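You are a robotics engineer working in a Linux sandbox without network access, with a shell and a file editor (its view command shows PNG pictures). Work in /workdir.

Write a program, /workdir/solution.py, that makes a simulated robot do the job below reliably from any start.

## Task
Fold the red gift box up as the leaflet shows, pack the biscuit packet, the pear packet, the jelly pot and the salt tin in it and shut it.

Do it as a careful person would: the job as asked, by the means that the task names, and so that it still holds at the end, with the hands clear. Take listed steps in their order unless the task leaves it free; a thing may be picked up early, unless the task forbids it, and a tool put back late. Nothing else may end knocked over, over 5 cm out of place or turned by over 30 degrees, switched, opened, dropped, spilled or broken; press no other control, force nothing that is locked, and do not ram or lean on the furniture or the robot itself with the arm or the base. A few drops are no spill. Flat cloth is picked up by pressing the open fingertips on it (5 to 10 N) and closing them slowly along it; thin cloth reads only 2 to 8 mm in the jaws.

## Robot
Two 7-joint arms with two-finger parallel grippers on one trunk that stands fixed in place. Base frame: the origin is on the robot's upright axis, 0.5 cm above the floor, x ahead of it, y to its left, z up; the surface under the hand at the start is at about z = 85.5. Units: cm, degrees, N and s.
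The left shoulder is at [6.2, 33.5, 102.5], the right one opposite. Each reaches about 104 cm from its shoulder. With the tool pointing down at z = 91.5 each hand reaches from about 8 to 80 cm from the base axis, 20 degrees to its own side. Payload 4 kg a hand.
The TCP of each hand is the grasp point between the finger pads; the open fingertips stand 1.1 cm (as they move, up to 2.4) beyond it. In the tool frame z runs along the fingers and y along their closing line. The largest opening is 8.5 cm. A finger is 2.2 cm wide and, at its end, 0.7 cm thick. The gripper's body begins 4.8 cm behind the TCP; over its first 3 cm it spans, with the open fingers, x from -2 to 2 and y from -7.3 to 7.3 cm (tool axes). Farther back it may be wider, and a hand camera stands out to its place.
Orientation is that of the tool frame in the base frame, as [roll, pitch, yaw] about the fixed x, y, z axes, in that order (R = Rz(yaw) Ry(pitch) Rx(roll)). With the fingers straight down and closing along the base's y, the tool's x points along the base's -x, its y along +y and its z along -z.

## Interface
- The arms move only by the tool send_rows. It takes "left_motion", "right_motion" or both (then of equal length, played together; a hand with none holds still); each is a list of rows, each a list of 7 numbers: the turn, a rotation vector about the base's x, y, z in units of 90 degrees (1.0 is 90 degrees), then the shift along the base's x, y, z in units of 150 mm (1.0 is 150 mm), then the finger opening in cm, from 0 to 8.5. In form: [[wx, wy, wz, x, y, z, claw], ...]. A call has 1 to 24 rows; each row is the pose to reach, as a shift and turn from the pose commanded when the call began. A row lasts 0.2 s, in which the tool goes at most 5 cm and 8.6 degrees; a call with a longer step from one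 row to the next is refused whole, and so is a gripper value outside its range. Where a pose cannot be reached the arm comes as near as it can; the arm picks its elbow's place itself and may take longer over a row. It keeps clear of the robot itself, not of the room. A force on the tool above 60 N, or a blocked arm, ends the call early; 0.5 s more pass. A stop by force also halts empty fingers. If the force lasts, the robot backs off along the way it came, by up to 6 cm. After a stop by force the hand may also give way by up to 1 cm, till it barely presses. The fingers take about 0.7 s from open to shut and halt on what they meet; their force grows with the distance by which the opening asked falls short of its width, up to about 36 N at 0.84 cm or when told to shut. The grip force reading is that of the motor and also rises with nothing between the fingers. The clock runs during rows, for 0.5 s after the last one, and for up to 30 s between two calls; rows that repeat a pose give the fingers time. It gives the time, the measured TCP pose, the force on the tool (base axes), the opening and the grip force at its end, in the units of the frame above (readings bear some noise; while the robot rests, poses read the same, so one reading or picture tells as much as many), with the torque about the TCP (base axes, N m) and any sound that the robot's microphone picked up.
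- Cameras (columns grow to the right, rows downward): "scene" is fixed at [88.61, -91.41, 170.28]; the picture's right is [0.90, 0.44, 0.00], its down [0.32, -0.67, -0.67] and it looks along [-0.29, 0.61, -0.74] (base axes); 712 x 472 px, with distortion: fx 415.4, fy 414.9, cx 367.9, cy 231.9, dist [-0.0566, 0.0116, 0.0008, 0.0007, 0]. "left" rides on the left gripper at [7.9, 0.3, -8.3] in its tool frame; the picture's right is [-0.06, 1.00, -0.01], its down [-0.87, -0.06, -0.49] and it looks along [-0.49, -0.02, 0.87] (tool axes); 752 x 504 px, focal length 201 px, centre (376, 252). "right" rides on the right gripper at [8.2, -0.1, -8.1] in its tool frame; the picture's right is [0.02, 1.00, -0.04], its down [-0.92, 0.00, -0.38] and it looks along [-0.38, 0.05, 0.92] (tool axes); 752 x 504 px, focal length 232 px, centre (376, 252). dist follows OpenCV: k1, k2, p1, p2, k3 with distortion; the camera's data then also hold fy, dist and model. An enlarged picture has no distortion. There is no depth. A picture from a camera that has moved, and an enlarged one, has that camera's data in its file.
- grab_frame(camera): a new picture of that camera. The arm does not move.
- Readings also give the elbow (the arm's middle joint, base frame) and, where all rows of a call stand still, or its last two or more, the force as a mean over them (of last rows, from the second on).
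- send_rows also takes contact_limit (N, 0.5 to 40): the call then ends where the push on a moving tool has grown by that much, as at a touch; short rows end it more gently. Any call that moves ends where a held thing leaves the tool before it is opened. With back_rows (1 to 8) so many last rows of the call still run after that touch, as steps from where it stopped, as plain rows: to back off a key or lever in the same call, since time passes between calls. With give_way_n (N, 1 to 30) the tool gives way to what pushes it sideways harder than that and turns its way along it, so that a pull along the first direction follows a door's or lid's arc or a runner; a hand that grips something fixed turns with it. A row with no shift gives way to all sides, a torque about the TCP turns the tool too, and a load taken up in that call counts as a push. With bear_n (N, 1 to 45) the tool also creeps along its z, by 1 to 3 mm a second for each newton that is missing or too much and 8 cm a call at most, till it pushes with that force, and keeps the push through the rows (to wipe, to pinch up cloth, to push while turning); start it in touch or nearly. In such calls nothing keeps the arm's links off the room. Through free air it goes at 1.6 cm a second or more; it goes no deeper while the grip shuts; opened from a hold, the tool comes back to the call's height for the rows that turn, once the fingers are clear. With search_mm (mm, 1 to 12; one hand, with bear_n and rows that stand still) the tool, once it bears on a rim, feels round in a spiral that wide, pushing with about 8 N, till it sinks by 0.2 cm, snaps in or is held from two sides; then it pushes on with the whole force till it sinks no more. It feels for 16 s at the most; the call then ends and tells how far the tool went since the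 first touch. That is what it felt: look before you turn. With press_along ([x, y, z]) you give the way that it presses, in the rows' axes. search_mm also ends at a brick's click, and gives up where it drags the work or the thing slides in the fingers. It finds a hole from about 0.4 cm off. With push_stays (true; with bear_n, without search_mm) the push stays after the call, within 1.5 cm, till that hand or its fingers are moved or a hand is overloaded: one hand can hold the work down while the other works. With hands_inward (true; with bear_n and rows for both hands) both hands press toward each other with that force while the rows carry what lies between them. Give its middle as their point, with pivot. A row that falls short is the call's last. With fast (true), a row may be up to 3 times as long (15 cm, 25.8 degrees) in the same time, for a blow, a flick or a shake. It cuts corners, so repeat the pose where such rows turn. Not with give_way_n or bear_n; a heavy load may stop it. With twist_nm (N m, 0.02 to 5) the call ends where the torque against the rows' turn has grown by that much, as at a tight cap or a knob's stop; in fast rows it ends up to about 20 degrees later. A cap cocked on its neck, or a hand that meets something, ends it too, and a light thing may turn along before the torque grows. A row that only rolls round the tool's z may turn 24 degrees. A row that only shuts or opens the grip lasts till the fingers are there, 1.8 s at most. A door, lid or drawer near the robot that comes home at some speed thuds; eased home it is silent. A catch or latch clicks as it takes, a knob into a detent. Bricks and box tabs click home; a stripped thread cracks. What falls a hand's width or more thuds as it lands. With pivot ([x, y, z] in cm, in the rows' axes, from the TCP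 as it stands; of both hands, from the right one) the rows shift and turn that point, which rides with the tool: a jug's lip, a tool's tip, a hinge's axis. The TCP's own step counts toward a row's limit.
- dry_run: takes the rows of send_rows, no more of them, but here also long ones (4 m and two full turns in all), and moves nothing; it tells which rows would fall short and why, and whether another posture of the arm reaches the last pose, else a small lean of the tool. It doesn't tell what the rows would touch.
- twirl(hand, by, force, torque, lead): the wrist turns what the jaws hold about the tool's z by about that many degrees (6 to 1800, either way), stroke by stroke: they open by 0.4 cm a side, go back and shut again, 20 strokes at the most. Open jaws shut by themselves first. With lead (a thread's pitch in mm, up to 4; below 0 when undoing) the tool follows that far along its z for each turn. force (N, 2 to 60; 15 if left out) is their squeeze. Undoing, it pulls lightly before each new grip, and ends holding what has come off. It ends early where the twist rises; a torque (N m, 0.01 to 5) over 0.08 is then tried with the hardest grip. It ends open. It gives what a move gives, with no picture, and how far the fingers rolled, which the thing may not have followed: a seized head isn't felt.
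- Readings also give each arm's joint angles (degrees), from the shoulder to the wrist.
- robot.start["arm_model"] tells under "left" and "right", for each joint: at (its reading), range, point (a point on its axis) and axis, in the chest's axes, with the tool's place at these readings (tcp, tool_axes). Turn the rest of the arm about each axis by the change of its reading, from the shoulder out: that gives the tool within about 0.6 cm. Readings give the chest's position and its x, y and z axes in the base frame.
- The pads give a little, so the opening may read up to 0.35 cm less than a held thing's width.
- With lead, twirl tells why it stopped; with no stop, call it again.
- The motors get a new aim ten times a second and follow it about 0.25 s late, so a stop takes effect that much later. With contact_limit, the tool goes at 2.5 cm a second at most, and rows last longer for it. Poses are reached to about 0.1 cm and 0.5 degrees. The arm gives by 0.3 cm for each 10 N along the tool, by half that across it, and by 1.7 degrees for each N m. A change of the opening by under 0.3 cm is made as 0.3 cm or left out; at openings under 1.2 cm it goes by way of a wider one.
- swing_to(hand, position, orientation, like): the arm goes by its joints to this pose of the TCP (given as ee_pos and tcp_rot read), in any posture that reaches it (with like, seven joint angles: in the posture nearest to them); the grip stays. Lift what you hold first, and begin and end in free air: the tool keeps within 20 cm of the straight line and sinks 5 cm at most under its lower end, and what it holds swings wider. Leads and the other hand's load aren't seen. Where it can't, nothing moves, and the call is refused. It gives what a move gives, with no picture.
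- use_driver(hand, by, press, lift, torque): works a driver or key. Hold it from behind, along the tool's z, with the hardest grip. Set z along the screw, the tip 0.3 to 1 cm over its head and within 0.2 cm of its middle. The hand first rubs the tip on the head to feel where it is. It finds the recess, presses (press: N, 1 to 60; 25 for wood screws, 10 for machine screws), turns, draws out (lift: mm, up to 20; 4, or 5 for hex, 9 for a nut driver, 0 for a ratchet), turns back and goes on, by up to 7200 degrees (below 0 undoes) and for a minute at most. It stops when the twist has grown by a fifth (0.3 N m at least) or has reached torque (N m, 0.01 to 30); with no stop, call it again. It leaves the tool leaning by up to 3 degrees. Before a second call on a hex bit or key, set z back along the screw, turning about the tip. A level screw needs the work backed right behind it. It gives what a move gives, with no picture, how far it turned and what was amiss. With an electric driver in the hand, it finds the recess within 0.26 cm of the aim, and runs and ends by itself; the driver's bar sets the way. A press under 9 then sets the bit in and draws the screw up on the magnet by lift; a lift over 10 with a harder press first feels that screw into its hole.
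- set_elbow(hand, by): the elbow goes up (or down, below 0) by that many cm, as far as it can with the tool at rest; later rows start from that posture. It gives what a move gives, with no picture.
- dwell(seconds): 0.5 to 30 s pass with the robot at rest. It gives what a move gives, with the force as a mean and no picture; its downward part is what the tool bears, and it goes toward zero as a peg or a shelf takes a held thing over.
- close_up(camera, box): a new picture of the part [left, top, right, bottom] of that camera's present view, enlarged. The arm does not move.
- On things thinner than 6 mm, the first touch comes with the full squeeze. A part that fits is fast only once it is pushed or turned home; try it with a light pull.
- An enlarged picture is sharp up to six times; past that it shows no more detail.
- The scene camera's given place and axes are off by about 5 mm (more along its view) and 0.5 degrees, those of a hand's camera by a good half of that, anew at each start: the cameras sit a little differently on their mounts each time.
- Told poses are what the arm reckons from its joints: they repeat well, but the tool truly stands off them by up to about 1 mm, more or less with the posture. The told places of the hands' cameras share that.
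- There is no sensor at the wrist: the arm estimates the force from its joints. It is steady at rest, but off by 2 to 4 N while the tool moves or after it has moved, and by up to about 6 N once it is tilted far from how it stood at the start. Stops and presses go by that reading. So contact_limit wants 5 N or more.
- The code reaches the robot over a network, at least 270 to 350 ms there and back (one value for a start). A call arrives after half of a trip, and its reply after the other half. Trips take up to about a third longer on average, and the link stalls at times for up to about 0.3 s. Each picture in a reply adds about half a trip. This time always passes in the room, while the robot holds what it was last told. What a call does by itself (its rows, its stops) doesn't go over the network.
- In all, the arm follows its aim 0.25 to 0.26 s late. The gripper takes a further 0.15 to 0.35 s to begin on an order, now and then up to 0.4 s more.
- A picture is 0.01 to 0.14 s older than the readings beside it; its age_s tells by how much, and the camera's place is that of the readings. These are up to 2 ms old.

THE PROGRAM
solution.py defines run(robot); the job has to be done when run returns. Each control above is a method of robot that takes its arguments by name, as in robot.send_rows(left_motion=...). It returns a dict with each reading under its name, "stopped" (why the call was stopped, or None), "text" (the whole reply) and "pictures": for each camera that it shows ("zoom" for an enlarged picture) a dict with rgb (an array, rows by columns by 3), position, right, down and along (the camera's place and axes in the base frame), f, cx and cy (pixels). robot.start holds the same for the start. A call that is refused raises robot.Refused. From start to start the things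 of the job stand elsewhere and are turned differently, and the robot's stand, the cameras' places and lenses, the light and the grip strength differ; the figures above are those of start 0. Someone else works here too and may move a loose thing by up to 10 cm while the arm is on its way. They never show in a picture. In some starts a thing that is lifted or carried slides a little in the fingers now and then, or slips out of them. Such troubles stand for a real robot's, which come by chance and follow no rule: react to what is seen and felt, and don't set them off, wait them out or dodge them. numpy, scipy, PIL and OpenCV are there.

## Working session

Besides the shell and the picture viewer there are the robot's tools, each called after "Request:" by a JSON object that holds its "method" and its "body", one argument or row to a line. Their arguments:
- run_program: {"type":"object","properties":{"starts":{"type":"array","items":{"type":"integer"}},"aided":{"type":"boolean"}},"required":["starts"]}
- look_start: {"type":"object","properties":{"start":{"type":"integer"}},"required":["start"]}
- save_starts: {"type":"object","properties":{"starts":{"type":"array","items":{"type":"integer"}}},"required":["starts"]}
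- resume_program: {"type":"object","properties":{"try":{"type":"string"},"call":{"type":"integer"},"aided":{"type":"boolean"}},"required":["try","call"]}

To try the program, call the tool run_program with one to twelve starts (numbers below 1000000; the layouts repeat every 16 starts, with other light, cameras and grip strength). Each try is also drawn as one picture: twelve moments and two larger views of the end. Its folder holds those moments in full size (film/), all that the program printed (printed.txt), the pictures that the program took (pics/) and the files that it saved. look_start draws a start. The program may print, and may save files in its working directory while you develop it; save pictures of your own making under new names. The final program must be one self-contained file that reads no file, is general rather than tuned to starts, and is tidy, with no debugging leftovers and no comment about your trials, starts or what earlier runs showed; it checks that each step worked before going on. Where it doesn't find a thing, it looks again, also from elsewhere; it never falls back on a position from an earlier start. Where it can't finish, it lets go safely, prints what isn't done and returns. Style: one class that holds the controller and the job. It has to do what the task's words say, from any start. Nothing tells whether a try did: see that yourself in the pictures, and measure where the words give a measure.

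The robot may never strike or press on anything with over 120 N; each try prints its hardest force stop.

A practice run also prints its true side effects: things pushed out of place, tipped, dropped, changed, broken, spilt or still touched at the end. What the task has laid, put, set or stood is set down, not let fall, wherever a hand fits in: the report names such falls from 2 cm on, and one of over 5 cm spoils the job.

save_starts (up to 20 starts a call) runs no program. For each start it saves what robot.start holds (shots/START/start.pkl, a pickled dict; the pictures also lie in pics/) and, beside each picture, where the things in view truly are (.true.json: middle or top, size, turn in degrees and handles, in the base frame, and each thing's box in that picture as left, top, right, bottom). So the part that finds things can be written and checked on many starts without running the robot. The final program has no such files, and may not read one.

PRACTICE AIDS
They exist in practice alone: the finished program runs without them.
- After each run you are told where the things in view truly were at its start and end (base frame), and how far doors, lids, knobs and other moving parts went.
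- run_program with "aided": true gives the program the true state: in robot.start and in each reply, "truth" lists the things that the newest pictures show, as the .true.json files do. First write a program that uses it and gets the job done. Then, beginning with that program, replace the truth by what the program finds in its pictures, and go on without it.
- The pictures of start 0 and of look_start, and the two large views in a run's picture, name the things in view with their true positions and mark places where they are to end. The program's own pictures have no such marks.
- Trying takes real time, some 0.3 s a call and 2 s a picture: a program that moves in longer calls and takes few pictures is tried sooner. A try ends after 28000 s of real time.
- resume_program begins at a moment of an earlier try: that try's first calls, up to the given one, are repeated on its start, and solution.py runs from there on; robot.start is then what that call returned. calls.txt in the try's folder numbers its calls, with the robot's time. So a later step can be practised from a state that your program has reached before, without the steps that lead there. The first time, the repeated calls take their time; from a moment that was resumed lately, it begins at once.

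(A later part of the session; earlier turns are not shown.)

```bash
cd /workdir && ls && cat build && wc -l src/* dev/dbg.py && cat src/1_head.py src/2_motion.py
```

```text
__pycache__
build
dev
last
mont.py
pics
runs
shots
solution.py
src
start0
summ.py
#!/bin/bash
cd /workdir; cat src/*.py > dev/main.py; if [ "$1" = final ]; then cp dev/main.py solution.py; else cat dev/main.py dev/dbg.py "$@" > solution.py; fi; python3 -m py_compile solution.py
  183 src/1_head.py
  123 src/2_motion.py
  205 src/3_vision.py
  311 src/4_fold.py
    8 src/9_tail.py
   66 dev/dbg.py
  896 total
"""Fold the red gift box, pack the four things in it and shut it.

Most places are given in the box frame: the origin is on the table under the
middle of the box's floor, u runs toward the lid, v to the left and z up.
Units are cm, degrees and N.
"""
import itertools

import cv2
import numpy as np
from scipy.ndimage import map_coordinates
from scipy.optimize import least_squares
from scipy.spatial.transform import Rotation

U, V, UP = np.eye(3)
SIDE = {"left": 1, "right": -1}
OTHER = {"left": "right", "right": "left"}
SHOULDER = {hand: np.array([6.2, 33.5 * s, 102.5]) for hand, s in SIDE.items()}
WRIST_TO_TCP = 31.0
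NEAREST, FARTHEST = 27.0, 70.0  # usable distance from shoulder to wrist
STIFFNESS = 15.0                # N per cm that a hand is held off its aim
PAD = 1.1                       # half a finger's width
FINGER = 1.3                    # a finger's thickness above its tip
CARD = 0.2
CREASE_TIME = 8.0               # a fold held this long keeps 60 % of its angle
LID_HINGE = np.array([6.2, 0.0, 5.9])
LID = 12.0


def mirrored(half):
    return half + [(u, -v) for u, v in reversed(half)]


def cut_pattern():
    """The flat blank: name -> (parent, point on the hinge, outward way, outline)."""
    wall = [(6.1, 9.85), (11.93, 9.85)]
    ear = [(6.35, 9.85), (6.35, 15.1), (6.7, 15.55), (10.15, 15.55), (11.59, 13.0), (11.77, 9.85)]
    wing = [(12.15, 9.25), (12.58, 10.82), (13.7, 12.06), (15.32, 13.24), (17.18, 14.27),
            (21.66, 14.27), (23.45, 9.25)]
    panels = {
        "floor": (None, (0, 0), (1, 0), mirrored([(-6.1, 10.05), (6.1, 10.05)])),
        "front": ("floor", (-6.1, 0), (-1, 0),
                  mirrored([(-u, v) for u, v in wall] + [(-11.93, 1.1), (-11.0, 0.5)])),
        "back": ("floor", (6.1, 0), (1, 0), mirrored(wall)),
        "lid": ("back", (11.93, 0), (1, 0), mirrored([(11.93, 9.25), (23.9, 9.25)])),
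        "tuck": ("lid", (23.9, 0), (1, 0), mirrored([(23.9, 8.86), (27.6, 8.86), (29.15, 7.3)])),
    }
    for side, s in SIDE.items():
        for name, parent, hinge, outline in (
                ("front ear", "front", 9.85, [(-u, v) for u, v in ear]),
                ("back ear", "back", 9.85, ear),
                ("wing", "lid", 9.25, wing),
                ("wall", "floor", 10.1, [(-6.05, 10.05), (-6.05, 15.9), (6.05, 15.9), (6.05, 10.05)]),
                ("rim", f"{side} wall", 15.9, [(-5.9, 15.9), (-5.9, 16.35), (5.9, 16.35), (5.9, 15.9)]),
                ("lining", f"{side} rim", 16.35, [(-5.9, 16.35), (-5.6, 22.05), (5.6, 22.05), (5.9, 16.35)])):
            panels[f"{side} {name}"] = (parent, (0, s * hinge), (0, s), [(u, s * v) for u, v in outline])
    return panels


PANELS = cut_pattern()


def sin(angle):
    return np.sin(np.radians(angle))


def cos(angle):
    return np.cos(np.radians(angle))


def unit(vector):
    return np.asarray(vector, float) / np.linalg.norm(vector, axis=-1, keepdims=True)


def heading(angle):
    return np.array([cos(angle), sin(angle), 0.0])


def azimuth(vector):
    return np.degrees(np.arctan2(vector[1], vector[0]))


def wrapped(angle):
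    return (angle + 180) % 360 - 180


def rotation(axis, angle):
    return cv2.Rodrigues(unit(axis) * np.radians(angle))[0]


def tool(yaw, lean=0.0, toward=0.0):
    """Fingers down, the camera's side toward `yaw`, the wrist leaning to the azimuth `toward`."""
    return rotation(heading(toward + 90), lean) @ rotation(UP, yaw) @ np.diag([1.0, -1.0, -1.0])


def tip_length(gap):
    """How far the fingertips stand beyond the TCP at this opening."""
    return np.sqrt(5.7 ** 2 - (gap / 2 - 0.55) ** 2) - 3.27


def fingertip(pose):
    position, axes, gap = pose
    return position + axes[:, 2] * tip_length(gap)


def shifted(pose, shift):
    return pose[0] + shift, pose[1], pose[2]


def backed(pose, distance):
    return shifted(pose, -distance * pose[1][:, 2])


def opened(pose, gap):
    return pose[0], pose[1], gap


def turned(pose, point, axis, angle):
    turn = rotation(axis, angle)
    return point + turn @ (pose[0] - point), turn @ pose[1], pose[2]


def arc(pose, point, axis, angle, step=4.0):
    count = max(1, int(np.ceil(abs(angle) / step)))
    return [turned(pose, point, axis, angle * (i + 1) / count) for i in range(count)]


def arm_line(hand, pose):
    """From the shoulder to the wrist."""
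    return backed(pose, WRIST_TO_TCP)[0] - SHOULDER[hand]


def stretch(hand, pose):
    return np.linalg.norm(arm_line(hand, pose))


def relaxed(hand, pose):
    """The pose, leant about the fingertip toward the shoulder as far as its reach needs."""
    tip = fingertip(pose)
    for _ in range(20):
        if stretch(hand, pose) > FARTHEST:
            pose = turned(pose, tip, np.cross(UP, SHOULDER[hand] - tip), 2)
    return pose


def blendable(hand, pose):
    """Position, lean and yaw. The yaw wraps at the wrist's end stop, which blends so avoid."""
    position, axes, _ = pose
    axis = np.cross(axes[:, 2], UP)
    size = max(np.linalg.norm(axis), 1e-9)
    lean = axis / size * np.arctan2(size, -axes[2, 2])
    middle = azimuth(arm_line(hand, pose))
    yaw = middle + wrapped(azimuth(cv2.Rodrigues(-lean)[0] @ axes[:, 0]) - middle)
    return np.r_[position, lean, yaw]


def edge_points(outline, spacing=0.5):
    """Points along a closed outline, clear of its corners, and the way each edge runs."""
    corners = np.c_[outline, np.zeros(len(outline))]
    points, ways = [], []
    for a, b in zip(corners, np.roll(corners, -1, axis=0)):
        for distance in np.arange(0.4, np.linalg.norm(b - a) - 0.3, spacing):
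            ways.append(unit(b - a))
            points.append(a + distance * ways[-1])
    return np.array(points), np.array(ways)


def project(camera, points):
    position, axes, focal, centre = camera
    seen = (points - position) @ axes
    return np.clip(centre + focal * seen[..., :2] / np.maximum(seen[..., 2:], 0.5), -9000, 9000)


def sample(image, pixels):
    return map_coordinates(image, [pixels[..., 1], pixels[..., 0]], order=1, cval=np.nan)


def redness(rgb):
    """Above 0.25 on the red card and near 0 on wood and grey, in sun and in shade."""
    tint = np.log(rgb + 8) @ np.float32([1, -1.5, 0.5])
    return tint - np.clip(np.percentile(tint[::4, ::4], 30), -0.3, 0.25)


class GiftBoxJob:
    """The controller and the job. A hand's pose is (TCP position, tool axes, opening)."""

    def __init__(self, robot):
        self.robot = robot
        self.reply = robot.start
        self.aim = {hand: opened(self.measured(hand), 8.5) for hand in SIDE}
        self.unloaded = {}
        self.clicks = 0
        self.mount = {name: np.zeros(7) for name in ("left", "right", "scene")}
        self.edges = {name: edge_points(panel[3]) for name, panel in PANELS.items()}
        self.table = 85.5
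        self.box = None
        self.blank = None
        self.folds = dict.fromkeys(PANELS, 0.0)
        self.things = {}
        self.packed = {}

    # Frames and readings

    @property
    def axes(self):
        return rotation(UP, self.box[2])

    def point(self, place, box=None):
        x, y, yaw = self.box if box is None else box
        return np.array([x, y, self.table]) + rotation(UP, yaw) @ np.asarray(place, float)

    def local(self, point):
        return self.axes.T @ (point - self.point([0, 0, 0]))

    def at(self, place, axes, gap=0.0, corner=(0.0, 0.0), box=None):
        """The pose that puts the fingertips' point `corner` (tool x, y) at a place of the box frame."""
        axes = rotation(UP, (self.box if box is None else box)[2]) @ axes
        return self.point(place, box) - axes @ [*corner, tip_length(gap)], axes, gap

    def measured(self, hand):
        axes = Rotation.from_euler("xyz", self.reply[f"{hand}_tcp_rot"], degrees=True).as_matrix()
        return np.array(self.reply[f"{hand}_ee_pos"], float), axes, self.gap(hand)

    def gap(self, hand):
        return self.reply[f"{hand}_finger_gap"]

    def force(self, hand):
        """The force on the hand, in the box's axes."""
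        return self.axes.T @ self.reply.get(f"{hand}_mean force", self.reply[f"{hand}_contact_force"])

    # Motion

    def note(self, reply):
        self.reply = reply
        self.clicks += str(reply.get("heard", "")).count("click")

    def resync(self, hand):
        self.aim[hand] = opened(self.measured(hand), self.aim[hand][2])

    def move(self, hand, *poses, step=3.0, turn=8.0, **options):
        """Go through the poses, `step` cm and `turn` degrees a row at most. False if stopped."""
        path, start = [], blendable(hand, self.aim[hand])
        for pose in poses:
            change = blendable(hand, pose) - start
            angle = np.degrees(np.linalg.norm(change[3:6])) + abs(change[6])
            count = max(1, int(np.ceil(max(np.linalg.norm(change[:3]) / step, angle / turn))))
            for i in range(1, count + 1):
                blend = start + change * i / count
                path.append((blend[:3], cv2.Rodrigues(blend[3:6])[0] @ tool(blend[6]), pose[2]))
            start = start + change
        for first in range(0, len(path), 24):
            position, axes, _ = self.aim[hand]
            part = path[first:first + 24]
            rows = [np.r_[Rotation.from_matrix(r @ axes.T).as_rotvec(degrees=True) / 90,
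                          (p - position) / 15, np.clip(gap, 0, 8.5)].tolist() for p, r, gap in part]
            self.note(self.robot.send_rows(**{f"{hand}_motion": rows}, **options))
            self.aim[hand] = part[-1]
            if self.reply["stopped"] or "out of reach" in self.reply["text"]:
                self.resync(hand)
                return False
        return True

    def travel(self, hand, *poses):
        """Move through free air, and make up for whatever the hand is left short of the last pose."""
        self.move(hand, *poses, step=4.0)
        for _ in range(2):
            if np.linalg.norm(self.measured(hand)[0] - poses[-1][0]) > 0.2:
                self.resync(hand)
                self.move(hand, poses[-1])

    def grip(self, hand, gap):
        """Set the opening; gives the opening that the fingers came to."""
        pose = opened(self.aim[hand], gap)
        self.move(hand, pose, pose)
        return self.gap(hand)

    def wait(self, seconds=CREASE_TIME):
        self.note(self.robot.dwell(seconds=seconds))

    def press(self, hand, force):
        """Bear straight down and keep doing so; the slant offsets the arm's own outward give."""
        outward = heading(azimuth(self.aim[hand][0] - SHOULDER[hand]))
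        way = unit(-0.35 * outward - UP)
        self.move(hand, *[self.aim[hand]] * 5, bear_n=force, push_stays=True, press_along=way.tolist())
        self.resync(hand)
        self.unloaded[hand] = self.aim[hand]
        self.aim[hand] = shifted(self.aim[hand], 0.8 * way * force / STIFFNESS)

    def ease(self, hand):
        """End a press without leaving its place."""
        if hand in self.unloaded:
            self.move(hand, self.unloaded.pop(hand), step=1.0)

    def let_go(self, hand, gap=2.5):
        self.ease(hand)
        if gap:
            self.grip(hand, gap)
        clear = shifted(self.aim[hand], 3 * UP)
        self.move(hand, clear, shifted(backed(clear, 4), 3 * UP), step=2.0)
        self.resync(hand)

    def park(self, hand):
        s = SIDE[hand]
        place = [-8, 24, 18] if hand == "left" else [-10, -15, 22]
        self.travel(hand, relaxed(hand, self.at(place, tool(-25 * s, 10 + 10 * s, 130 * s))))
```

```bash
cd /workdir && cat src/3_vision.py
```

```text
    # Seeing the box

    @staticmethod
    def view(name, picture):
        rgb = cv2.GaussianBlur(np.asarray(picture["rgb"], np.float32), (0, 0), 0.8)
        return {"name": name, "rgb": rgb, "red": redness(rgb), "f": picture["f"],
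                "centre": np.array([picture["cx"], picture["cy"]]) - 0.5,
                "position": np.array(picture["position"], float),
                "axes": np.column_stack([picture[key] for key in ("right", "down", "along")])}

    def snap(self, name):
        return self.view(name, self.robot.grab_frame(camera=name)["pictures"][name])

    def camera(self, view, mount=None):
        """The view's camera, corrected by how it truly sits: turn, shift and focal length in %."""
        mount = self.mount[view["name"]] if mount is None else mount
        return (view["position"] + view["axes"] @ mount[3:6],
                view["axes"] @ cv2.Rodrigues(np.radians(mount[:3]))[0],
                view["f"] * (1 + mount[6] / 100), view["centre"])

    def assemble(self, box, folds):
        """For each panel, the turn and shift that take it from the cut pattern to the base frame."""
        placed = {None: (rotation(UP, box[2]), self.point([0, 0, CARD / 2], box))}
        for name, (parent, hinge, way, _) in PANELS.items():
            turn, shift = placed[parent]
            hinge = np.array([*hinge, 0.0])
            fold = rotation([way[1], -way[0], 0], folds[name])
            placed[name] = turn @ fold, shift + turn @ (hinge - fold @ hinge)
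        del placed[None]
        return placed

    @staticmethod
    def silhouette(camera, placed, shape):
        mask = np.zeros(shape, np.uint8)
        for name, (turn, shift) in placed.items():
            pixels = project(camera, np.array(PANELS[name][3]) @ turn[:, :2].T + shift)
            cv2.fillPoly(mask, [np.int32(np.round(pixels * 16))], 1, shift=4)
        return mask

    def overlap(self, views, box, folds):
        """Red pixels less plainly other ones that the box would cover; a dark gripper may hide it."""
        placed, total = self.assemble(box, folds), 0.0
        for view in views:
            if "vote" not in view:
                view["vote"] = np.where(view["red"] > 0.25, 1.0, -1.0 * (view["rgb"][..., 0] > 85))
            total += view["vote"][self.silhouette(self.camera(view), placed, view["red"].shape) > 0].sum()
        return total

    def rim_points(self, camera, placed):
        """Points along every panel's edge, on the face that the camera sees, and the edges' ways."""
        points, ways = [], []
        for name, (turn, shift) in placed.items():
            face = turn[:, 2] * np.sign(turn[:, 2] @ (camera[0] - shift)) * CARD / 2
            points.append(self.edges[name][0] @ turn.T + shift + face)
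            ways.append(self.edges[name][1] @ turn.T)
        return np.vstack(points), np.vstack(ways)

    def match_edges(self, view, reach):
        """Find the card's outline within `reach` cm of where it is expected.

        Gives the rim points' indices, the pixels found and the outward normals, scaled to cm.
        """
        camera, placed = self.camera(view), self.assemble(self.box, self.folds)
        mask = self.silhouette(camera, placed, view["red"].shape).astype(np.float32)
        points, ways = self.rim_points(camera, placed)
        pixels = project(camera, points)
        scale = np.maximum((points - camera[0]) @ camera[1][:, 2], 0.5) / camera[2]
        normals = unit(project(camera, points + 0.05 * ways) - pixels + 1e-9)[:, ::-1] * [1, -1]
        ahead, behind = (np.max([sample(mask, pixels + s * d * normals) for d in (3, 6)], axis=0) for s in (1, -1))
        normals[ahead > behind] *= -1
        index = np.flatnonzero((np.minimum(ahead, behind) < 0.1) & (scale * camera[2] > 5))
        pixels, normals, scale = pixels[index], normals[index], scale[index]
        offsets = np.linspace(-reach, reach, 61) / scale[:, None]

        def profile(image, extra):
            return sample(image, pixels[:, None] + (offsets + extra)[..., None] * normals[:, None])

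        contrast = view["rgb"] @ np.float32([1, -1.6, 0])
        slope = profile(contrast, -0.7) - profile(contrast, 0.7)
        plausible = ((profile(view["red"], -2) > 0.28) & (profile(view["red"], 2) < 0.22)
                     & (profile(view["rgb"][..., 0], 3) > 0.8 * profile(view["rgb"][..., 0], -3)))
        slope = np.where(plausible, slope, 0)
        best = slope.argmax(axis=1)
        good = (slope.max(axis=1) > 5) & (best > 0) & (best < 60)
        found = pixels + offsets[np.arange(len(best)), best, None] * normals
        return index[good], found[good], (normals * scale[:, None])[good]

    def fit(self, views, loose, cameras=()):
        """Fit the box's place, the `loose` folds (name -> spread) and the cameras' mounts to the outline.

        Gives the number of outline points that agree with the result.
        """
        expected = np.r_[self.box, [self.folds[name] for name in loose], np.zeros(7 * len(cameras))]
        spread = np.r_[1.0, 1.0, 4.0, list(loose.values()), [0.4, 0.4, 0.4, 0.3, 0.3, 0.4, 0.5] * len(cameras)]

        def adopt(x):
            self.box = x[:3].copy()
            self.folds.update(zip(loose, x[3:]))
            self.mount.update(zip(cameras, x[3 + len(loose):].reshape(-1, 7).copy()))

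        def errors(x):
            adopt(x)
            placed, parts = self.assemble(self.box, self.folds), [0.1 * (x - expected) / spread]
            for view, (index, found, normals) in zip(views, matches):
                camera = self.camera(view)
                pixels = project(camera, self.rim_points(camera, placed)[0][index])
                parts.append(((pixels - found) * normals).sum(axis=1))
            return np.concatenate(parts)

        state = expected
        for reach in (1.2, 0.6, 0.3, 0.3):
            matches = [self.match_edges(view, reach) for view in views]
            state = least_squares(errors, state, loss="soft_l1", f_scale=reach / 8, x_scale=spread, max_nfev=12).x
            agreeing = np.sum(np.abs(errors(state)[len(state):]) < 0.1)
        return agreeing

    def search(self, views, stride):
        """Climb to the place where the box covers the most red; gives it and the share gained."""
        box = self.box
        first = best = self.overlap(views, box, self.folds)
        while stride > 0.4:
            trials = [box + s * stride * step for step in np.diag([1.0, 1.0, 4.0]) for s in (1, -1)]
            scores = [self.overlap(views, trial, self.folds) for trial in trials]
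            if max(scores) > best:
                box, best = trials[np.argmax(scores)], max(scores)
            else:
                stride /= 2
        return box, (best - first) / max(best, 1.0)

    def look(self, hands, *doubtful):
        """Measure anew where the box stands, and how far the `doubtful` panels are folded."""
        views = [self.snap(hand) for hand in hands.split()]
        self.locate(views, doubtful)
        return views

    def locate(self, views, doubtful):
        box, gain = self.search(views, 4.0)
        if gain > 0.1:
            self.box = box
        expected = dict(self.folds)
        loose = {name: 10.0 if name in doubtful else 3.0 for name in PANELS if name != "floor"}
        self.fit(views, loose)
        for name in doubtful:
            angles = self.folds[name] + np.arange(-120, 61, 6)
            scores = [self.overlap(views, self.box, {**self.folds, name: a}) - 3 * abs(a - self.folds[name])
                      for a in angles]
            if abs(angles[np.argmax(scores)] - self.folds[name]) > 7:
                self.folds[name] = angles[np.argmax(scores)]
                self.fit(views, loose)
        self.folds.update({name: expected[name] for name in loose if name not in doubtful})

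    def spot_blank(self, views):
        """Slide the cut pattern over a map of the table's red; gives the best place and its share of red."""
        xs, ys = np.arange(0.0, 110.0), np.arange(-80.0, 80.0)
        grid = np.stack([*np.meshgrid(xs, ys), np.full((len(ys), len(xs)), self.table)], axis=-1)
        seen = np.array([sample(view["red"], project(self.camera(view), grid)) for view in views])
        red = np.float32((seen > 0.25).sum(axis=0) / np.maximum(np.isfinite(seen).sum(axis=0), 1))
        best = (0.0, None)
        for yaw in range(-180, 180, 3):
            pattern = np.zeros((69, 69), np.float32)
            for *_, outline in PANELS.values():
                corners = np.array(outline) @ rotation(UP, yaw)[:2, :2].T + 34
                cv2.fillPoly(pattern, [np.int32(np.round(corners * 16))], 1, shift=4)
            kernel = (2 * pattern - cv2.dilate(pattern, np.ones((7, 7)))) / pattern.sum()
            _, share, _, (i, j) = cv2.minMaxLoc(cv2.filter2D(red, -1, kernel, borderType=cv2.BORDER_CONSTANT))
            if share > best[0]:
                best = (share, np.array([xs[i], ys[j], float(yaw)]))
        return best[1], best[0]

    def survey(self):
        """Find the blank, feel the table's height, and calibrate both hand cameras on the blank."""
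        box, share = self.spot_blank([self.view(*entry) for entry in self.robot.start["pictures"].items()])
        if share < 0.45:
            for hand, s in SIDE.items():
                self.travel(hand, (np.array([35.0, 18.0 * s, self.table + 35]), tool(-40 * s), 0.0))
            box, share = self.spot_blank([self.snap(name) for name in self.mount])
        self.require(share >= 0.35, "the flat box isn't to be seen")
        self.box = box
        self.park("left")
        views = []
        for place, axes in (([-7, -2, 19], tool(0, 12, 180)), ([3, -6, 17], tool(80))):
            self.travel("right", self.at(place, axes))
            views.append(self.snap("right"))
        self.box = self.search(views[-1:], 2.0)[0]
        self.fit(views[-1:], {})
        self.travel("right", self.at([0, 0, 3.5], tool(0)))
        self.require(not self.move("right", self.at([0, 0, -3], tool(0)), step=0.3, contact_limit=6),
                     "the table isn't felt")
        self.press("right", 8)
        self.table = fingertip(self.measured("right"))[2] - CARD
        self.let_go("right", 0)
        views.append(self.snap("right"))
        self.park("right")
        for place, axes in (([-4, 12, 17], tool(-20, 30, 140)), ([3, 8, 14], tool(30, 30, 110)),
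                            ([4.5, 5.5, 10], tool(90, 35, 90))):
            self.travel("left", relaxed("left", self.at(place, axes)))
            views.append(self.snap("left"))
        self.require(self.fit(views, {}, tuple(SIDE)) > 300, "the flat box's outline doesn't fit")
        self.blank = self.box.copy()

    @staticmethod
    def require(condition, trouble):
        if not condition:
            raise RuntimeError(trouble)
```

```bash
cd /workdir && cat src/4_fold.py src/9_tail.py dev/dbg.py
```

```text
    # Folding the walls

    def pin(self, place, force):
        """The left fingertip holds the box's floor down."""
        pose = relaxed("left", self.at([*place, 0.5], tool(90, 35, 90), corner=(PAD, 0)))
        self.travel("left", shifted(pose, 7 * UP))
        self.move("left", pose)
        self.press("left", force)

    def pry(self, hinge, outward, length, preload):
        """Lift a flat panel's free edge by friction: push it toward its hinge and rise along its arc."""
        way = heading(outward)

        def at(radius, height):
            return self.at(np.r_[hinge, height] + radius * way, tool(outward + 180), corner=(PAD, 0))

        self.travel("right", at(length + 0.7, 8))
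        depth = 0.8
        self.move("right", at(length + 0.7, 2), at(length + 0.6, 0.4),
                  *[at(length - d, -0.2) for d in (-0.6, -0.5, 0.3, depth)])
        for _ in range(4):
            missing = preload - way @ self.force("right")
            if missing < 2 or depth > 2.4:
                break
            depth += missing / STIFFNESS
            self.move("right", at(length - depth, -0.2))
        slid = length - way @ self.axes.T @ (self.measured("right")[0] - at(0, 0)[0])
        self.move("right", *[at(length * cos(a) - slid - (depth - slid) * min(1, (64 - a) / 40), length * sin(a))
                             for a in range(0, 41, 4)])

    def crease(self, hand, way_in, way_out):
        """Push a panel well past its place, give the fold time to set and let it spring back."""
        self.move(hand, *way_in, step=1.1)
        self.wait()
        self.move(hand, *way_out, step=2.0)

    def fold_until(self, hand, panel, least, action, tries=4):
        """Repeat an action till the camera sees the panel folded far enough."""
        for _ in range(tries):
            action()
            self.folds[panel] = 90.0
            self.look(hand, panel)
            if self.folds[panel] >= least:
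                return
        self.require(False, f"the {panel} panel doesn't stay folded")

    def raise_front(self):
        def at(u, v, z):
            return self.at([u, v, z], tool(0), corner=(PAD, 0))

        self.pry([-6.1, 5.5], 180, 5.83, 20)
        self.move("right", at(-7, 5.5, 3.4), at(-11.5, 5.5, 3.4), step=1.2)
        self.crease("right", [at(-11.5, -1.8, 2.2), at(-8, -1.8, 3.4), at(-2.7, -1.8, 3.4), at(-1.85, -1.8, 2.1)],
                    [at(-3.5, -1.8, 4), at(-8.5, -1.8, 4), at(-10, -1.8, 9)])

    def raise_right_back_ear(self):
        def at(v, z):
            return self.at([8.2, -v, z], tool(90), corner=(PAD, 0))

        self.pry([8.2, -9.85], -90, 5.72, 12)
        self.crease("right", [at(9, 3.4), at(6.8, 3.3), at(5.9, 2.3)], [at(8, 4.3), at(12, 4.3), at(14, 9)])

    def sweep_ear(self, hand, end):
        """Turn in the ear on the hand's side of the upright front (end -1) or back (end 1) wall."""
        s = SIDE[hand]

        def at(angle, height=2.6):
            if hand == "right":
                axes = tool(0)
            elif end < 0:
                axes = tool(60, 20, 130)
            else:
                axes = tool(0.7 * max(0, angle), 45 - 0.15 * max(0, angle), 115 + 0.25 * max(0, angle))
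            normal = np.array([end * cos(angle), s * sin(angle), 0])
            along = np.array([-end * sin(angle), s * cos(angle), 0])
            stand_off = PAD * abs(axes[:, 0] @ normal) + 1.2 * abs(axes[:, 1] @ normal)
            return relaxed(hand, self.at([6.1 * end, 9.85 * s, height] + 4.3 * along + stand_off * normal, axes))

        first = -25 if end > 0 else -55
        self.travel(hand, at(first, 9))
        self.crease(hand, [at(a) for a in range(first, 156, 10)], [at(a) for a in range(140, 49, -15)] + [at(50, 9)])

    def raise_back(self):
        """Lever the back wall up by its right ear, stroke by stroke, and keep hold of that ear."""
        def grasp(angle, lean):
            place = np.array([6.1, -9.85, 0]) + rotation(-V, angle) @ [2.1, 0, 2.0]
            return self.at(place, tool(0, lean, 180))

        last_lean = next((a for a in range(42, 24, -1) if stretch("right", grasp(90, a)) > NEAREST), 24)
        for _ in range(6):
            angle = self.folds["back"]
            leans = np.arange(max(-35, angle - 58, angle + last_lean - 93), 20)
            lean = next((a for a in leans if stretch("right", backed(grasp(angle, a), 5)) < FARTHEST + 1), 20)
            pose = opened(grasp(angle, lean), 6)
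            self.travel("right", backed(pose, 5))
            self.move("right", pose, step=1.5)
            top = angle + last_lean - lean
            if 0.1 < self.grip("right", 0) < 0.5:
                hinge, axis = self.point([6.1, 0, 0.1]), -self.axes[:, 1]
                if top > 92:
                    self.let_go("left", 0)
                    self.park("left")
                    self.move("right", *arc(self.aim["right"], hinge, axis, top - angle))
                    self.press("right", 35)
                    self.folds["back"] = 90.0
                    return
                top = min(top, 75)
                self.move("right", *arc(self.aim["right"], hinge, axis, top - angle))
                self.wait()
                self.folds["back"] = 0.6 * top - 4
                self.move("right", *arc(self.aim["right"], hinge, axis, self.folds["back"] - top))
            self.grip("right", 6)
            self.move("right", backed(self.aim["right"], 5))
            self.look("left right", "back")
        self.require(False, "the back wall doesn't come up")

    def raise_side(self, hand):
        """The other hand tips the box so that a finger gets under the side panel and stands it up."""
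        s, holder = SIDE[hand], OTHER[hand]
        axes = rotation(V, -10) @ tool(-90 * s, 45, 90 * s)

        def at(radius, angle):
            return self.at([1, s * (10.2 + radius * cos(angle)), radius * sin(angle)], axes, corner=(PAD, 0))

        self.travel(hand, relaxed(hand, self.at([-2, 21 * s, 12], tool(0, 30, 130 * s))), self.at([1, 24 * s, 9], axes))
        edge, axis = self.point([0, -10.05 * s, 0]), s * self.axes[:, 0]
        self.ease(holder)
        self.move(holder, *arc(self.aim[holder], edge, axis, 15, 2))
        self.move(hand, *[self.at([1, s * v, z], axes) for v, z in ((24, 6.5), (22, 4.5), (19, 2.8))], step=1.0)
        self.move(holder, *arc(self.aim[holder], edge, axis, -15, 2))
        self.press(holder, 15)
        self.crease(hand, [at(*p) for p in ((9, 30), (8.5, 40), (8, 50), (7.5, 60), (6.5, 70), (5.3, 80), (5, 92))],
                    [at(6.5, 70), at(9, 50), at(14, 40)])

    def roll_side(self, hand):
        """One open finger rolls the lining over the ears; then both squeeze it onto the wall."""
        s, wide = SIDE[hand], 4.2

        def at(v, z, lean, gap=wide, pitch=None):
            axes = rotation(-V, pitch or fitting) @ tool(0, lean, 90 * s)
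            return self.at([1, s * v, z], axes, gap, (0, s * gap / 2))

        fitting = next((a for a in range(22, 36) if stretch(hand, at(6, 2.6, 0, pitch=a)) < FARTHEST + 1), 36)
        self.travel(hand, at(22, 8, 30))
        self.folds[f"{hand} wall"] = 54.0
        self.look(hand, f"{hand} wall")
        if self.folds[f"{hand} wall"] < 38:
            return False
        self.move(hand, at(18.5, 5.8, 30), *[at(10.4 + 9.8 * cos(a), 9.8 * sin(a), 30) for a in range(45, 86, 10)],
                  step=1.0)
        self.move(hand, *[at(10.4 - 4 * cos(a), 6 + 4 * sin(a), 30) for a in (70, 50, 30, 10, 0)], step=0.5)
        self.move(hand, *[at(10.25 - wide * cos(a), z, a) for a, z in ((20, 4.8), (10, 3.7), (0, 2.6))],
                  step=0.5, turn=3.0)
        for gap in (3.4, 2.6, 1.8, 1.2, 0.3):
            self.move(hand, *[at(10.25 - max(gap, 0.5), 2.2, 0, gap)] * 2)
        doubled = 0.5 < self.gap(hand) < 0.9
        self.let_go(hand)
        return doubled

    def seat_tabs(self, hand):
        """Press on the side wall's rim till its tabs click into the slots."""
        pose = relaxed(hand, self.at([0, 9.8 * SIDE[hand], 6.3], tool(0, 28, 180), corner=(-PAD, 0)))
        self.travel(hand, shifted(pose, 2 * UP))
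        self.grip(hand, 0)
        self.move(hand, pose, step=1.0)
        for force in (10, 20, 30):
            self.press(hand, force)
            self.wait(2)
            self.ease(hand)
        self.let_go(hand, 0)

    def wall_grip(self, hand, box=None):
        return self.at([-2.3, 9.85 * SIDE[hand], 3.0], tool(0, 30, 180), box=box)

    def hold_wall(self, hand):
        for _ in range(3):
            pose = opened(self.wall_grip(hand), 3)
            self.travel(hand, shifted(pose, self.axes @ [-2, 0, 7]))
            self.look(hand)
            self.move(hand, opened(self.wall_grip(hand), 3), step=1.5)
            if 0.5 < self.grip(hand, 0) < 0.9:
                return self.press(hand, 12)
            self.let_go(hand)
        self.require(False, f"the {hand} wall can't be held")

    def slide(self, holder, needs, dislike):
        """Slide the box, within the room that the blank took, to where the poses `needs(box)` are in easy reach."""
        room = cv2.convexHull(np.float32([corner for panel in PANELS.values() for corner in panel[3]]))

        def cost(box):
            spans = np.array([stretch(*need) for need in needs(box) + [(holder, self.wall_grip(holder, box))]])
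            strain = np.maximum(spans - FARTHEST + 2, 0) + np.maximum(NEAREST + 3 - spans, 0)
            return 3 * strain @ strain + dislike(box) + np.abs(box - self.box) @ [0.3, 0.3, 0.1]

        places = []
        for u, v, turn in itertools.product(range(-5, 6), range(-2, 13), range(-40, 41, 5)):
            corners = np.array(PANELS["floor"][3]) @ rotation(UP, turn)[:2, :2].T + [u, v]
            if all(cv2.pointPolygonTest(room, tuple(corner), True) > -0.6 for corner in corners):
                places.append(np.r_[self.point([u, v, 0], self.blank)[:2], self.blank[2] + turn])
        goal = min(places, key=cost)
        self.ease(holder)
        start, middle, change = self.aim[holder], self.point([0, 0, 0]), goal - self.box
        self.move(holder, *[shifted(turned(start, middle, UP, t * change[2]), [*(t * change[:2]), 0.15])
                            for t in np.linspace(0, 1, 12)])
        self.box = goal
        self.press(holder, 12)

    def toward_leaflet(self, box):
        """Dislike of places that leave the right hand little room on the box's right."""
        side = heading(self.blank[2] + 90)[:2]
        return (11 - side @ (box - self.blank)[:2]) ** 2

    def fold_side(self, hand):
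        for _ in range(3):
            self.raise_side(hand)
            if self.roll_side(hand):
                self.folds.update({f"{hand} {part}": 90.0 for part in ("wall", "rim", "lining")})
                self.look(hand)
                self.seat_tabs(hand)
                return
        self.require(False, f"the {hand} side doesn't lock")

    def fold_walls(self):
        self.pin([4.5, 5.5], 40)
        self.look("left right")
        self.fold_until("right", "front", 78, self.raise_front)
        self.fold_until("right", "right front ear", 70, lambda: self.sweep_ear("right", -1))
        self.fold_until("right", "right back ear", 70, self.raise_right_back_ear)
        self.let_go("left", 0)
        self.pin([-1, 5], 20)
        self.look("left right")
        self.raise_back()
        self.look("left", "back")
        self.fold_until("left", "left front ear", 70, lambda: self.sweep_ear("left", -1))
        self.travel("left", relaxed("left", self.at([0, 19, 10], tool(0, 45, 115))))
        self.fold_until("left", "left back ear", 70, lambda: self.sweep_ear("left", 1))
        self.ease("right")
        self.move("right", *arc(self.aim["right"], self.point([6.1, 0, 0.1]), self.axes[:, 1], 3.5))
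        self.folds.update(front=86.0, back=88.0)
        self.fold_side("left")
        self.hold_wall("left")
        self.let_go("right")
        self.park("right")
        self.slide("left", lambda box: [], lambda box: self.toward_leaflet(box) + abs(box[2] - self.blank[2]))
        self.look("right", "back")
        self.fold_side("right")

    # Creasing the lid's flaps

    def wing_pose(self, hand, u, v, z, gap=4.6, box=None):
        """Jaws astride the upright lid's side; u and v place the near finger from the wing's hinge."""
        s = SIDE[hand]
        return self.at([6.6 + u, s * (9.25 + v), z], tool(-90 * s, 38, 90 * s), gap, (PAD, s * gap / 2), box)

    def fold_wing(self, hand):
        """Sweep the wing round with one finger, then squeeze it toward the lid with both."""
        def at(*place):
            return self.wing_pose(hand, *place)

        self.travel(hand, backed(at(-4, 3.5, 11), 9), backed(at(3.3, 3.5, 11), 7))
        self.move(hand, at(3.3, 3.5, 11), step=2.0)
        self.move(hand, at(1.3, 3.6, 11), at(-1.2, 3.4, 10.6), at(-3.7, 2.6, 9.6), at(-4, 1.6, 10), at(-4, 0.5, 10.8),
                  at(-3.8, -1, 12), at(-3.4, -2, 13), *[at(-2.8, -2.7, 13, 3.0)] * 2, step=0.7)
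        self.crease(hand, [at(-1.4, -2.7, 13, 1.6)] * 2, [at(-3.4, -1, 13), at(-3.4, 1.5, 13), backed(at(-3.4, 1.5, 13), 8)])

    def tuck_grip(self, lid, tuck, radius, gap=0.0, box=None):
        """The left jaws on the tuck flap; the lid and the flap lean forward from upright by these angles."""
        place = LID_HINGE + 2 * V + LID * rotation(-V, lid) @ UP + radius * rotation(-V, tuck) @ UP
        return self.at(place, rotation(-V, tuck) @ tool(-90, 38, 90), gap, box=box)

    def fold_tuck(self):
        """Bend the tuck flap forward and the lid backward, which also leaves the box wide open."""
        for _ in range(3):
            lid = self.folds["back"] + self.folds["lid"] - 90
            tuck = lid + self.folds["tuck"]
            self.travel("left", backed(self.tuck_grip(lid, tuck, 7.5, 7), 5), self.tuck_grip(lid, tuck, 7.5, 7))
            self.move("left", self.tuck_grip(lid, tuck, 3, 7), step=1.5)
            held = 0.1 < self.grip("left", 0) < 0.5
            if held:
                way = [self.tuck_grip(*angles, 2) for angles in np.linspace([lid, tuck], [-48, 57], 15)]
                self.move("left", *way)
                self.wait(5)
                self.move("left", *way[:7:-1])
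                self.folds.update(lid=-24.0, tuck=62.0)
            self.grip("left", 4)
            self.move("left", backed(self.aim["left"], 9))
            self.look("left", "lid", "tuck")
            if held and self.folds["tuck"] > 40:
                return
        self.require(False, "the tuck flap doesn't stay folded")

    def crease_lid(self):
        self.folds.update(front=89.0, back=88.5)
        for hand in ("right", "left"):
            holder = OTHER[hand]

            def needs(box):
                poses = [backed(self.wing_pose(hand, 3.3, 3.5, 11, box=box), 7)]
                if hand == "left":
                    poses.append(self.tuck_grip(0, 0, 7.5, box=box))
                return [(hand, pose) for pose in poses]

            if hand == "left":
                self.hold_wall(holder)
                self.let_go(hand)
            self.park(hand)
            self.slide(holder, needs, self.toward_leaflet)
            self.look(hand, "lid")
            self.fold_until(hand, f"{hand} wing", 70, lambda: self.fold_wing(hand))
        self.fold_tuck()

    def run(self):
        self.survey()
        self.fold_walls()
        self.crease_lid()


def run(robot):
    GiftBoxJob(robot).run()

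# ---- practice harness ----
import pickle, sys, traceback
SH={'front wall':'front','back wall':'back','lid':'lid','tuck flap':'tuck'}
for _s in ('left','right'):
    SH.update({f'{_s} front ear':f'{_s} front ear',f'{_s} back ear':f'{_s} back ear',f'{_s} outer wall':f'{_s} wall',f'{_s} wall top':f'{_s} rim',f'{_s} inner wall':f'{_s} lining',f'{_s} lid wing':f'{_s} wing'})
AB={'front':'FW','back':'BW','lid':'LID','tuck':'TF'}
for _s in ('left','right'):
    AB.update({f'{_s} {k}':_s[0].upper()+v for k,v in (('front ear','FE'),('back ear','BE'),('wall','O'),('rim','T'),('lining','I'),('wing','W'))})
class Spy:
    def __init__(s,robot,job): s.r=robot; s.j=job; s.start=robot.start; s.Refused=robot.Refused; s.n=0
    def __getattr__(s,k):
        def f(**kw):
            r=getattr(s.r,k)(**kw); s.n+=1; s.j.spy(k,kw,r); return r
        return f
class Dbg(GiftBoxJob):
    TRUTH=False
    def __init__(s,robot):
        s.lf=open('log.txt','w',buffering=1); s.tf={}; s.tb=None; s.ti={}; s.recs=[]; s.shown={}; s.raw=[]
        super().__init__(Spy(robot,s)); s.absorb(robot.start)
    def log(s,*a): print(*a,file=s.lf)
    def absorb(s,r):
        for t in r.get('truth',[]):
            if t['name']=='red gift box': s.tb=np.array([*t['centre'][:2],wrapped(t['yaw']+90),t['centre'][2],t['tilt']])
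            elif t['name'][13:] in SH: s.tf[SH[t['name'][13:]]]=t['now']
            elif t['name'] in ('biscuit packet','pear packet','jelly pot','salt tin'): s.ti[t['name']]=t
    def spy(s,k,kw,r):
        s.absorb(r)
        st=[f.name for f in traceback.extract_stack() if f.name not in ('f','spy','run','<module>','<lambda>','<listcomp>','move','fold_until','snap')][-3:]
        o=f"{s.robot.n} {'/'.join(st)}"
        for h in SIDE:
            if f'{h}_motion' in kw and s.box is not None:
                old,s.reply=s.reply,r
                o+=f" {h[0]}{s.local(fingertip(s.measured(h))).round(1).tolist()} F{s.force(h).round().astype(int).tolist()} g{s.gap(h)}"+(f"/{r[h+'_gripper_force']}" if s.gap(h)>1 and r[h+'_gripper_force']>1 else '')+f" D{stretch(h,s.measured(h)):.0f}"
                s.reply=old
        for n,a in s.tf.items():
            if abs(a-s.shown.get(n,0))>1.5: o+=f' {AB[n]}={a:.0f}'; s.shown[n]=a
        if s.tb is not None and s.box is not None:
            d=np.r_[s.local(np.r_[s.tb[:2],0])[:2],s.tb[2]-s.box[2]]
            if max(abs(d)/[0.2,0.2,1.2])>1 or s.tb[4]>1: o+=f' box{d.round(1).tolist()}t{s.tb[4]:.0f}'
        if r.get('stopped'): o+=f" !STOP {r['stopped'][:70]}"
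        for l in r['text'].split('\n'):
            if k in('send_rows','dwell') and not l.startswith(('left_','right_','clock','chest')) and 'joints allow' not in l and 'stopped' not in l: o+=' !'+l[:40]+'..'+l[40:][-70:]
        s.log(o.replace(', ',','))
        if r.get('pictures') and k=='grab_frame':
            p=dict(r['pictures'][kw['camera']]); p['rgb']=cv2.imencode('.png',np.asarray(p['rgb'],np.uint8))[1]; s.raw.append((kw['camera'],p))
    def state(s): return pickle.loads(pickle.dumps({k:getattr(s,k) for k in ('aim','unloaded','clicks','mount','table','box','blank','folds','things','packed')}))
    def rec(s,kind,state,**kw):
        s.recs.append(dict(kind=kind,n=s.robot.n,state=state,raw=s.raw,tb=s.tb,tf=dict(s.tf),ti=dict(s.ti),**kw)); s.raw=[]
    def err(s):
        return None if s.tb is None else np.r_[s.local(np.r_[s.tb[:2],0])[:2],s.tb[2]-s.box[2]].round(2).tolist()
    def survey(s):
        super().survey(); s.rec('survey',s.state())
        s.log('SURVEY',s.box.round(1),s.err(),'dz',None if s.tb is None else round(s.table-s.tb[3]+0.1,2),{k:v.round(2).tolist() for k,v in s.mount.items() if k!='scene'})
    def locate(s,views,doubtful):
        st=s.state(); super().locate(views,doubtful); s.rec('locate',st,doubtful=doubtful)
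        s.log('LOOK',s.err(),'moved',(s.box-st['box']).round(1).tolist(),[(AB[n],round(s.folds[n]),s.tf.get(n)) for n in doubtful])
        if s.TRUTH and s.tb is not None:
            if max(abs(np.array(s.err()))/[0.2,0.2,1.2])>1: s.box=s.tb[:3].copy()
            s.folds.update({n:s.tf[n] for n in doubtful if n in s.tf})
    def go(s,fn):
        try: fn()
        except Exception as e: s.log(traceback.format_exc()); print('FAILED',repr(e))
        s.rec('end',s.state()); pickle.dump(s.recs,open('recs.pkl','wb'))
def run(robot):
    j=Dbg(robot); j.go(j.run)
```

```bash
cd /workdir && ./build && cat last
```

```text
#!/bin/bash
ls -d /workdir/runs/* | tail -${1:-1} | head -1
```

Request:
{"method": "run_program", "body": {
  "starts": [0],
  "aided": true
}}

```text
start 0: the program ran to its end; ended at 567 s after 222 calls; force stops 0; side effects: gift box right side is still touched; gift box right inner is still touched; picture: runs/040_start0/film.png
truly, at the start (base frame, cm): red gift box middle [51.0, -11.0, 85.6], turned -90.0 degrees; biscuit packet middle [57.9, 25.7, 88.0], turned 13.0 degrees; red gift box inside top [51.4, -11.0, 85.7], turned -90.0 degrees; pear packet middle [58.0, 16.9, 87.9], turned 37.0 degrees; jelly pot middle [49.5, 16.2, 88.5], turned 45.0 degrees; salt tin middle [47.8, 25.2, 88.0], turned 12.0 degrees; red gift box front wall middle [42.0, -11.0, 85.6], turned to 0.0 degrees (shut 90.0, open 0.0); red gift box left front ear middle [42.2, 1.6, 85.6], turned to -0.0 degrees (shut 90.0, open 0.0); red gift box right front ear middle [42.1, -23.5, 85.6], turned to -0.0 degrees (shut 90.0, open 0.0); red gift box left outer wall middle [51.1, 2.0, 85.6], turned to 0.0 degrees (shut 90.0, open 0.0); red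 gift box right outer wall middle [50.9, -24.0, 85.6], turned to 0.0 degrees (shut 90.0, open 0.0); red gift box left wall top middle [51.1, 5.1, 85.6], turned to 0.0 degrees (shut 90.0, open 0.0); red gift box right wall top middle [50.9, -27.1, 85.6], turned to 0.0 degrees (shut 90.0, open 0.0); red gift box left inner wall middle [51.1, 8.2, 85.6], turned to 0.0 degrees (shut 90.0, open 0.0); red gift box back wall middle [60.0, -11.1, 85.6], turned to -0.0 degrees (shut 90.0, open 0.0); red gift box right inner wall middle [50.9, -30.2, 85.6], turned to 0.0 degrees (shut 90.0, open 0.0)
truly, at the end (base frame, cm): red gift box middle [50.7, 0.1, 85.6], turned -90.0 degrees; biscuit packet middle [57.9, 25.7, 88.0], turned 13.0 degrees; red gift box inside top [51.1, 0.1, 85.7], turned -90.0 degrees; pear packet middle [58.0, 16.9, 87.9], turned 37.0 degrees; jelly pot middle [51.6, 18.4, 88.5], turned 50.0 degrees; salt tin middle [47.8, 25.2, 88.0], turned 12.0 degrees; red gift box right wall top middle [50.7, -9.8, 91.4], turned to 95.4 degrees (shut 90.0, open 0.0); red gift box right outer wall middle [50.7, -10.0, 88.5], turned to 89.6 degrees (shut 90.0, open 0.0); red gift box right inner wall middle [50.7, -9.5, 88.5], turned to 85.1 degrees (shut 90.0, open 0.0); red gift box front wall middle [44.6, 0.1, 88.5], turned to 89.5 degrees (shut 90.0, open 0.0); red gift box tuck flap middle [60.5, 0.0, 104.4], turned to 61.3 degrees (shut 90.0, open 0.0); red gift box right lid wing middle [57.6, -9.2, 98.0], turned to 88.4 degrees (shut 90.0, open 0.0); red gift box left lid wing middle [57.6, 9.2, 98.0], turned to 91.8 degrees (shut 90.0, open 0.0); red gift box back wall middle [56.9, 0.1, 88.6], turned to 89.0 degrees (shut 90.0, open 0.0); red gift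 box lid middle [59.5, 0.1, 96.9], turned to -23.9 degrees (shut 90.0, open 0.0); red gift box left front ear middle [47.3, 10.0, 88.4], turned to 89.5 degrees (shut 90.0, open 0.0)
truly, parts that move: red gift box front wall turns from 90 (shut) to 0 (open) degrees: 0 at the start, 0 to 153 on the way, 89.5 at the end; red gift box left front ear turns from 90 (shut) to 0 (open) degrees: -0 at the start, -41.1 to 151.6 on the way, 89.5 at the end; red gift box right front ear turns from 90 (shut) to 0 (open) degrees: -0 at the start, -41.1 to 152.7 on the way, 89.5 at the end; red gift box left outer wall turns from 90 (shut) to 0 (open) degrees: 0 at the start, -0.6 to 90.4 on the way, 89.6 at the end; red gift box right outer wall turns from 90 (shut) to 0 (open) degrees: 0 at the start, 0 to 90.4 on the way, 89.6 at the end; red gift box left wall top turns from 90 (shut) to 0 (open) degrees: 0 at the start, 0 to 101.3 on the way, 91.7 at the end; red gift box right wall top turns from 90 (shut) to 0 (open) degrees: 0 at the start, 0 to 103.9 on the way, 95.4 at the end; red gift box left inner wall turns from 90 (shut) to 0 (open) degrees: 0 at the start, 0 to 106.5 on the way, 88.6 at the end
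```

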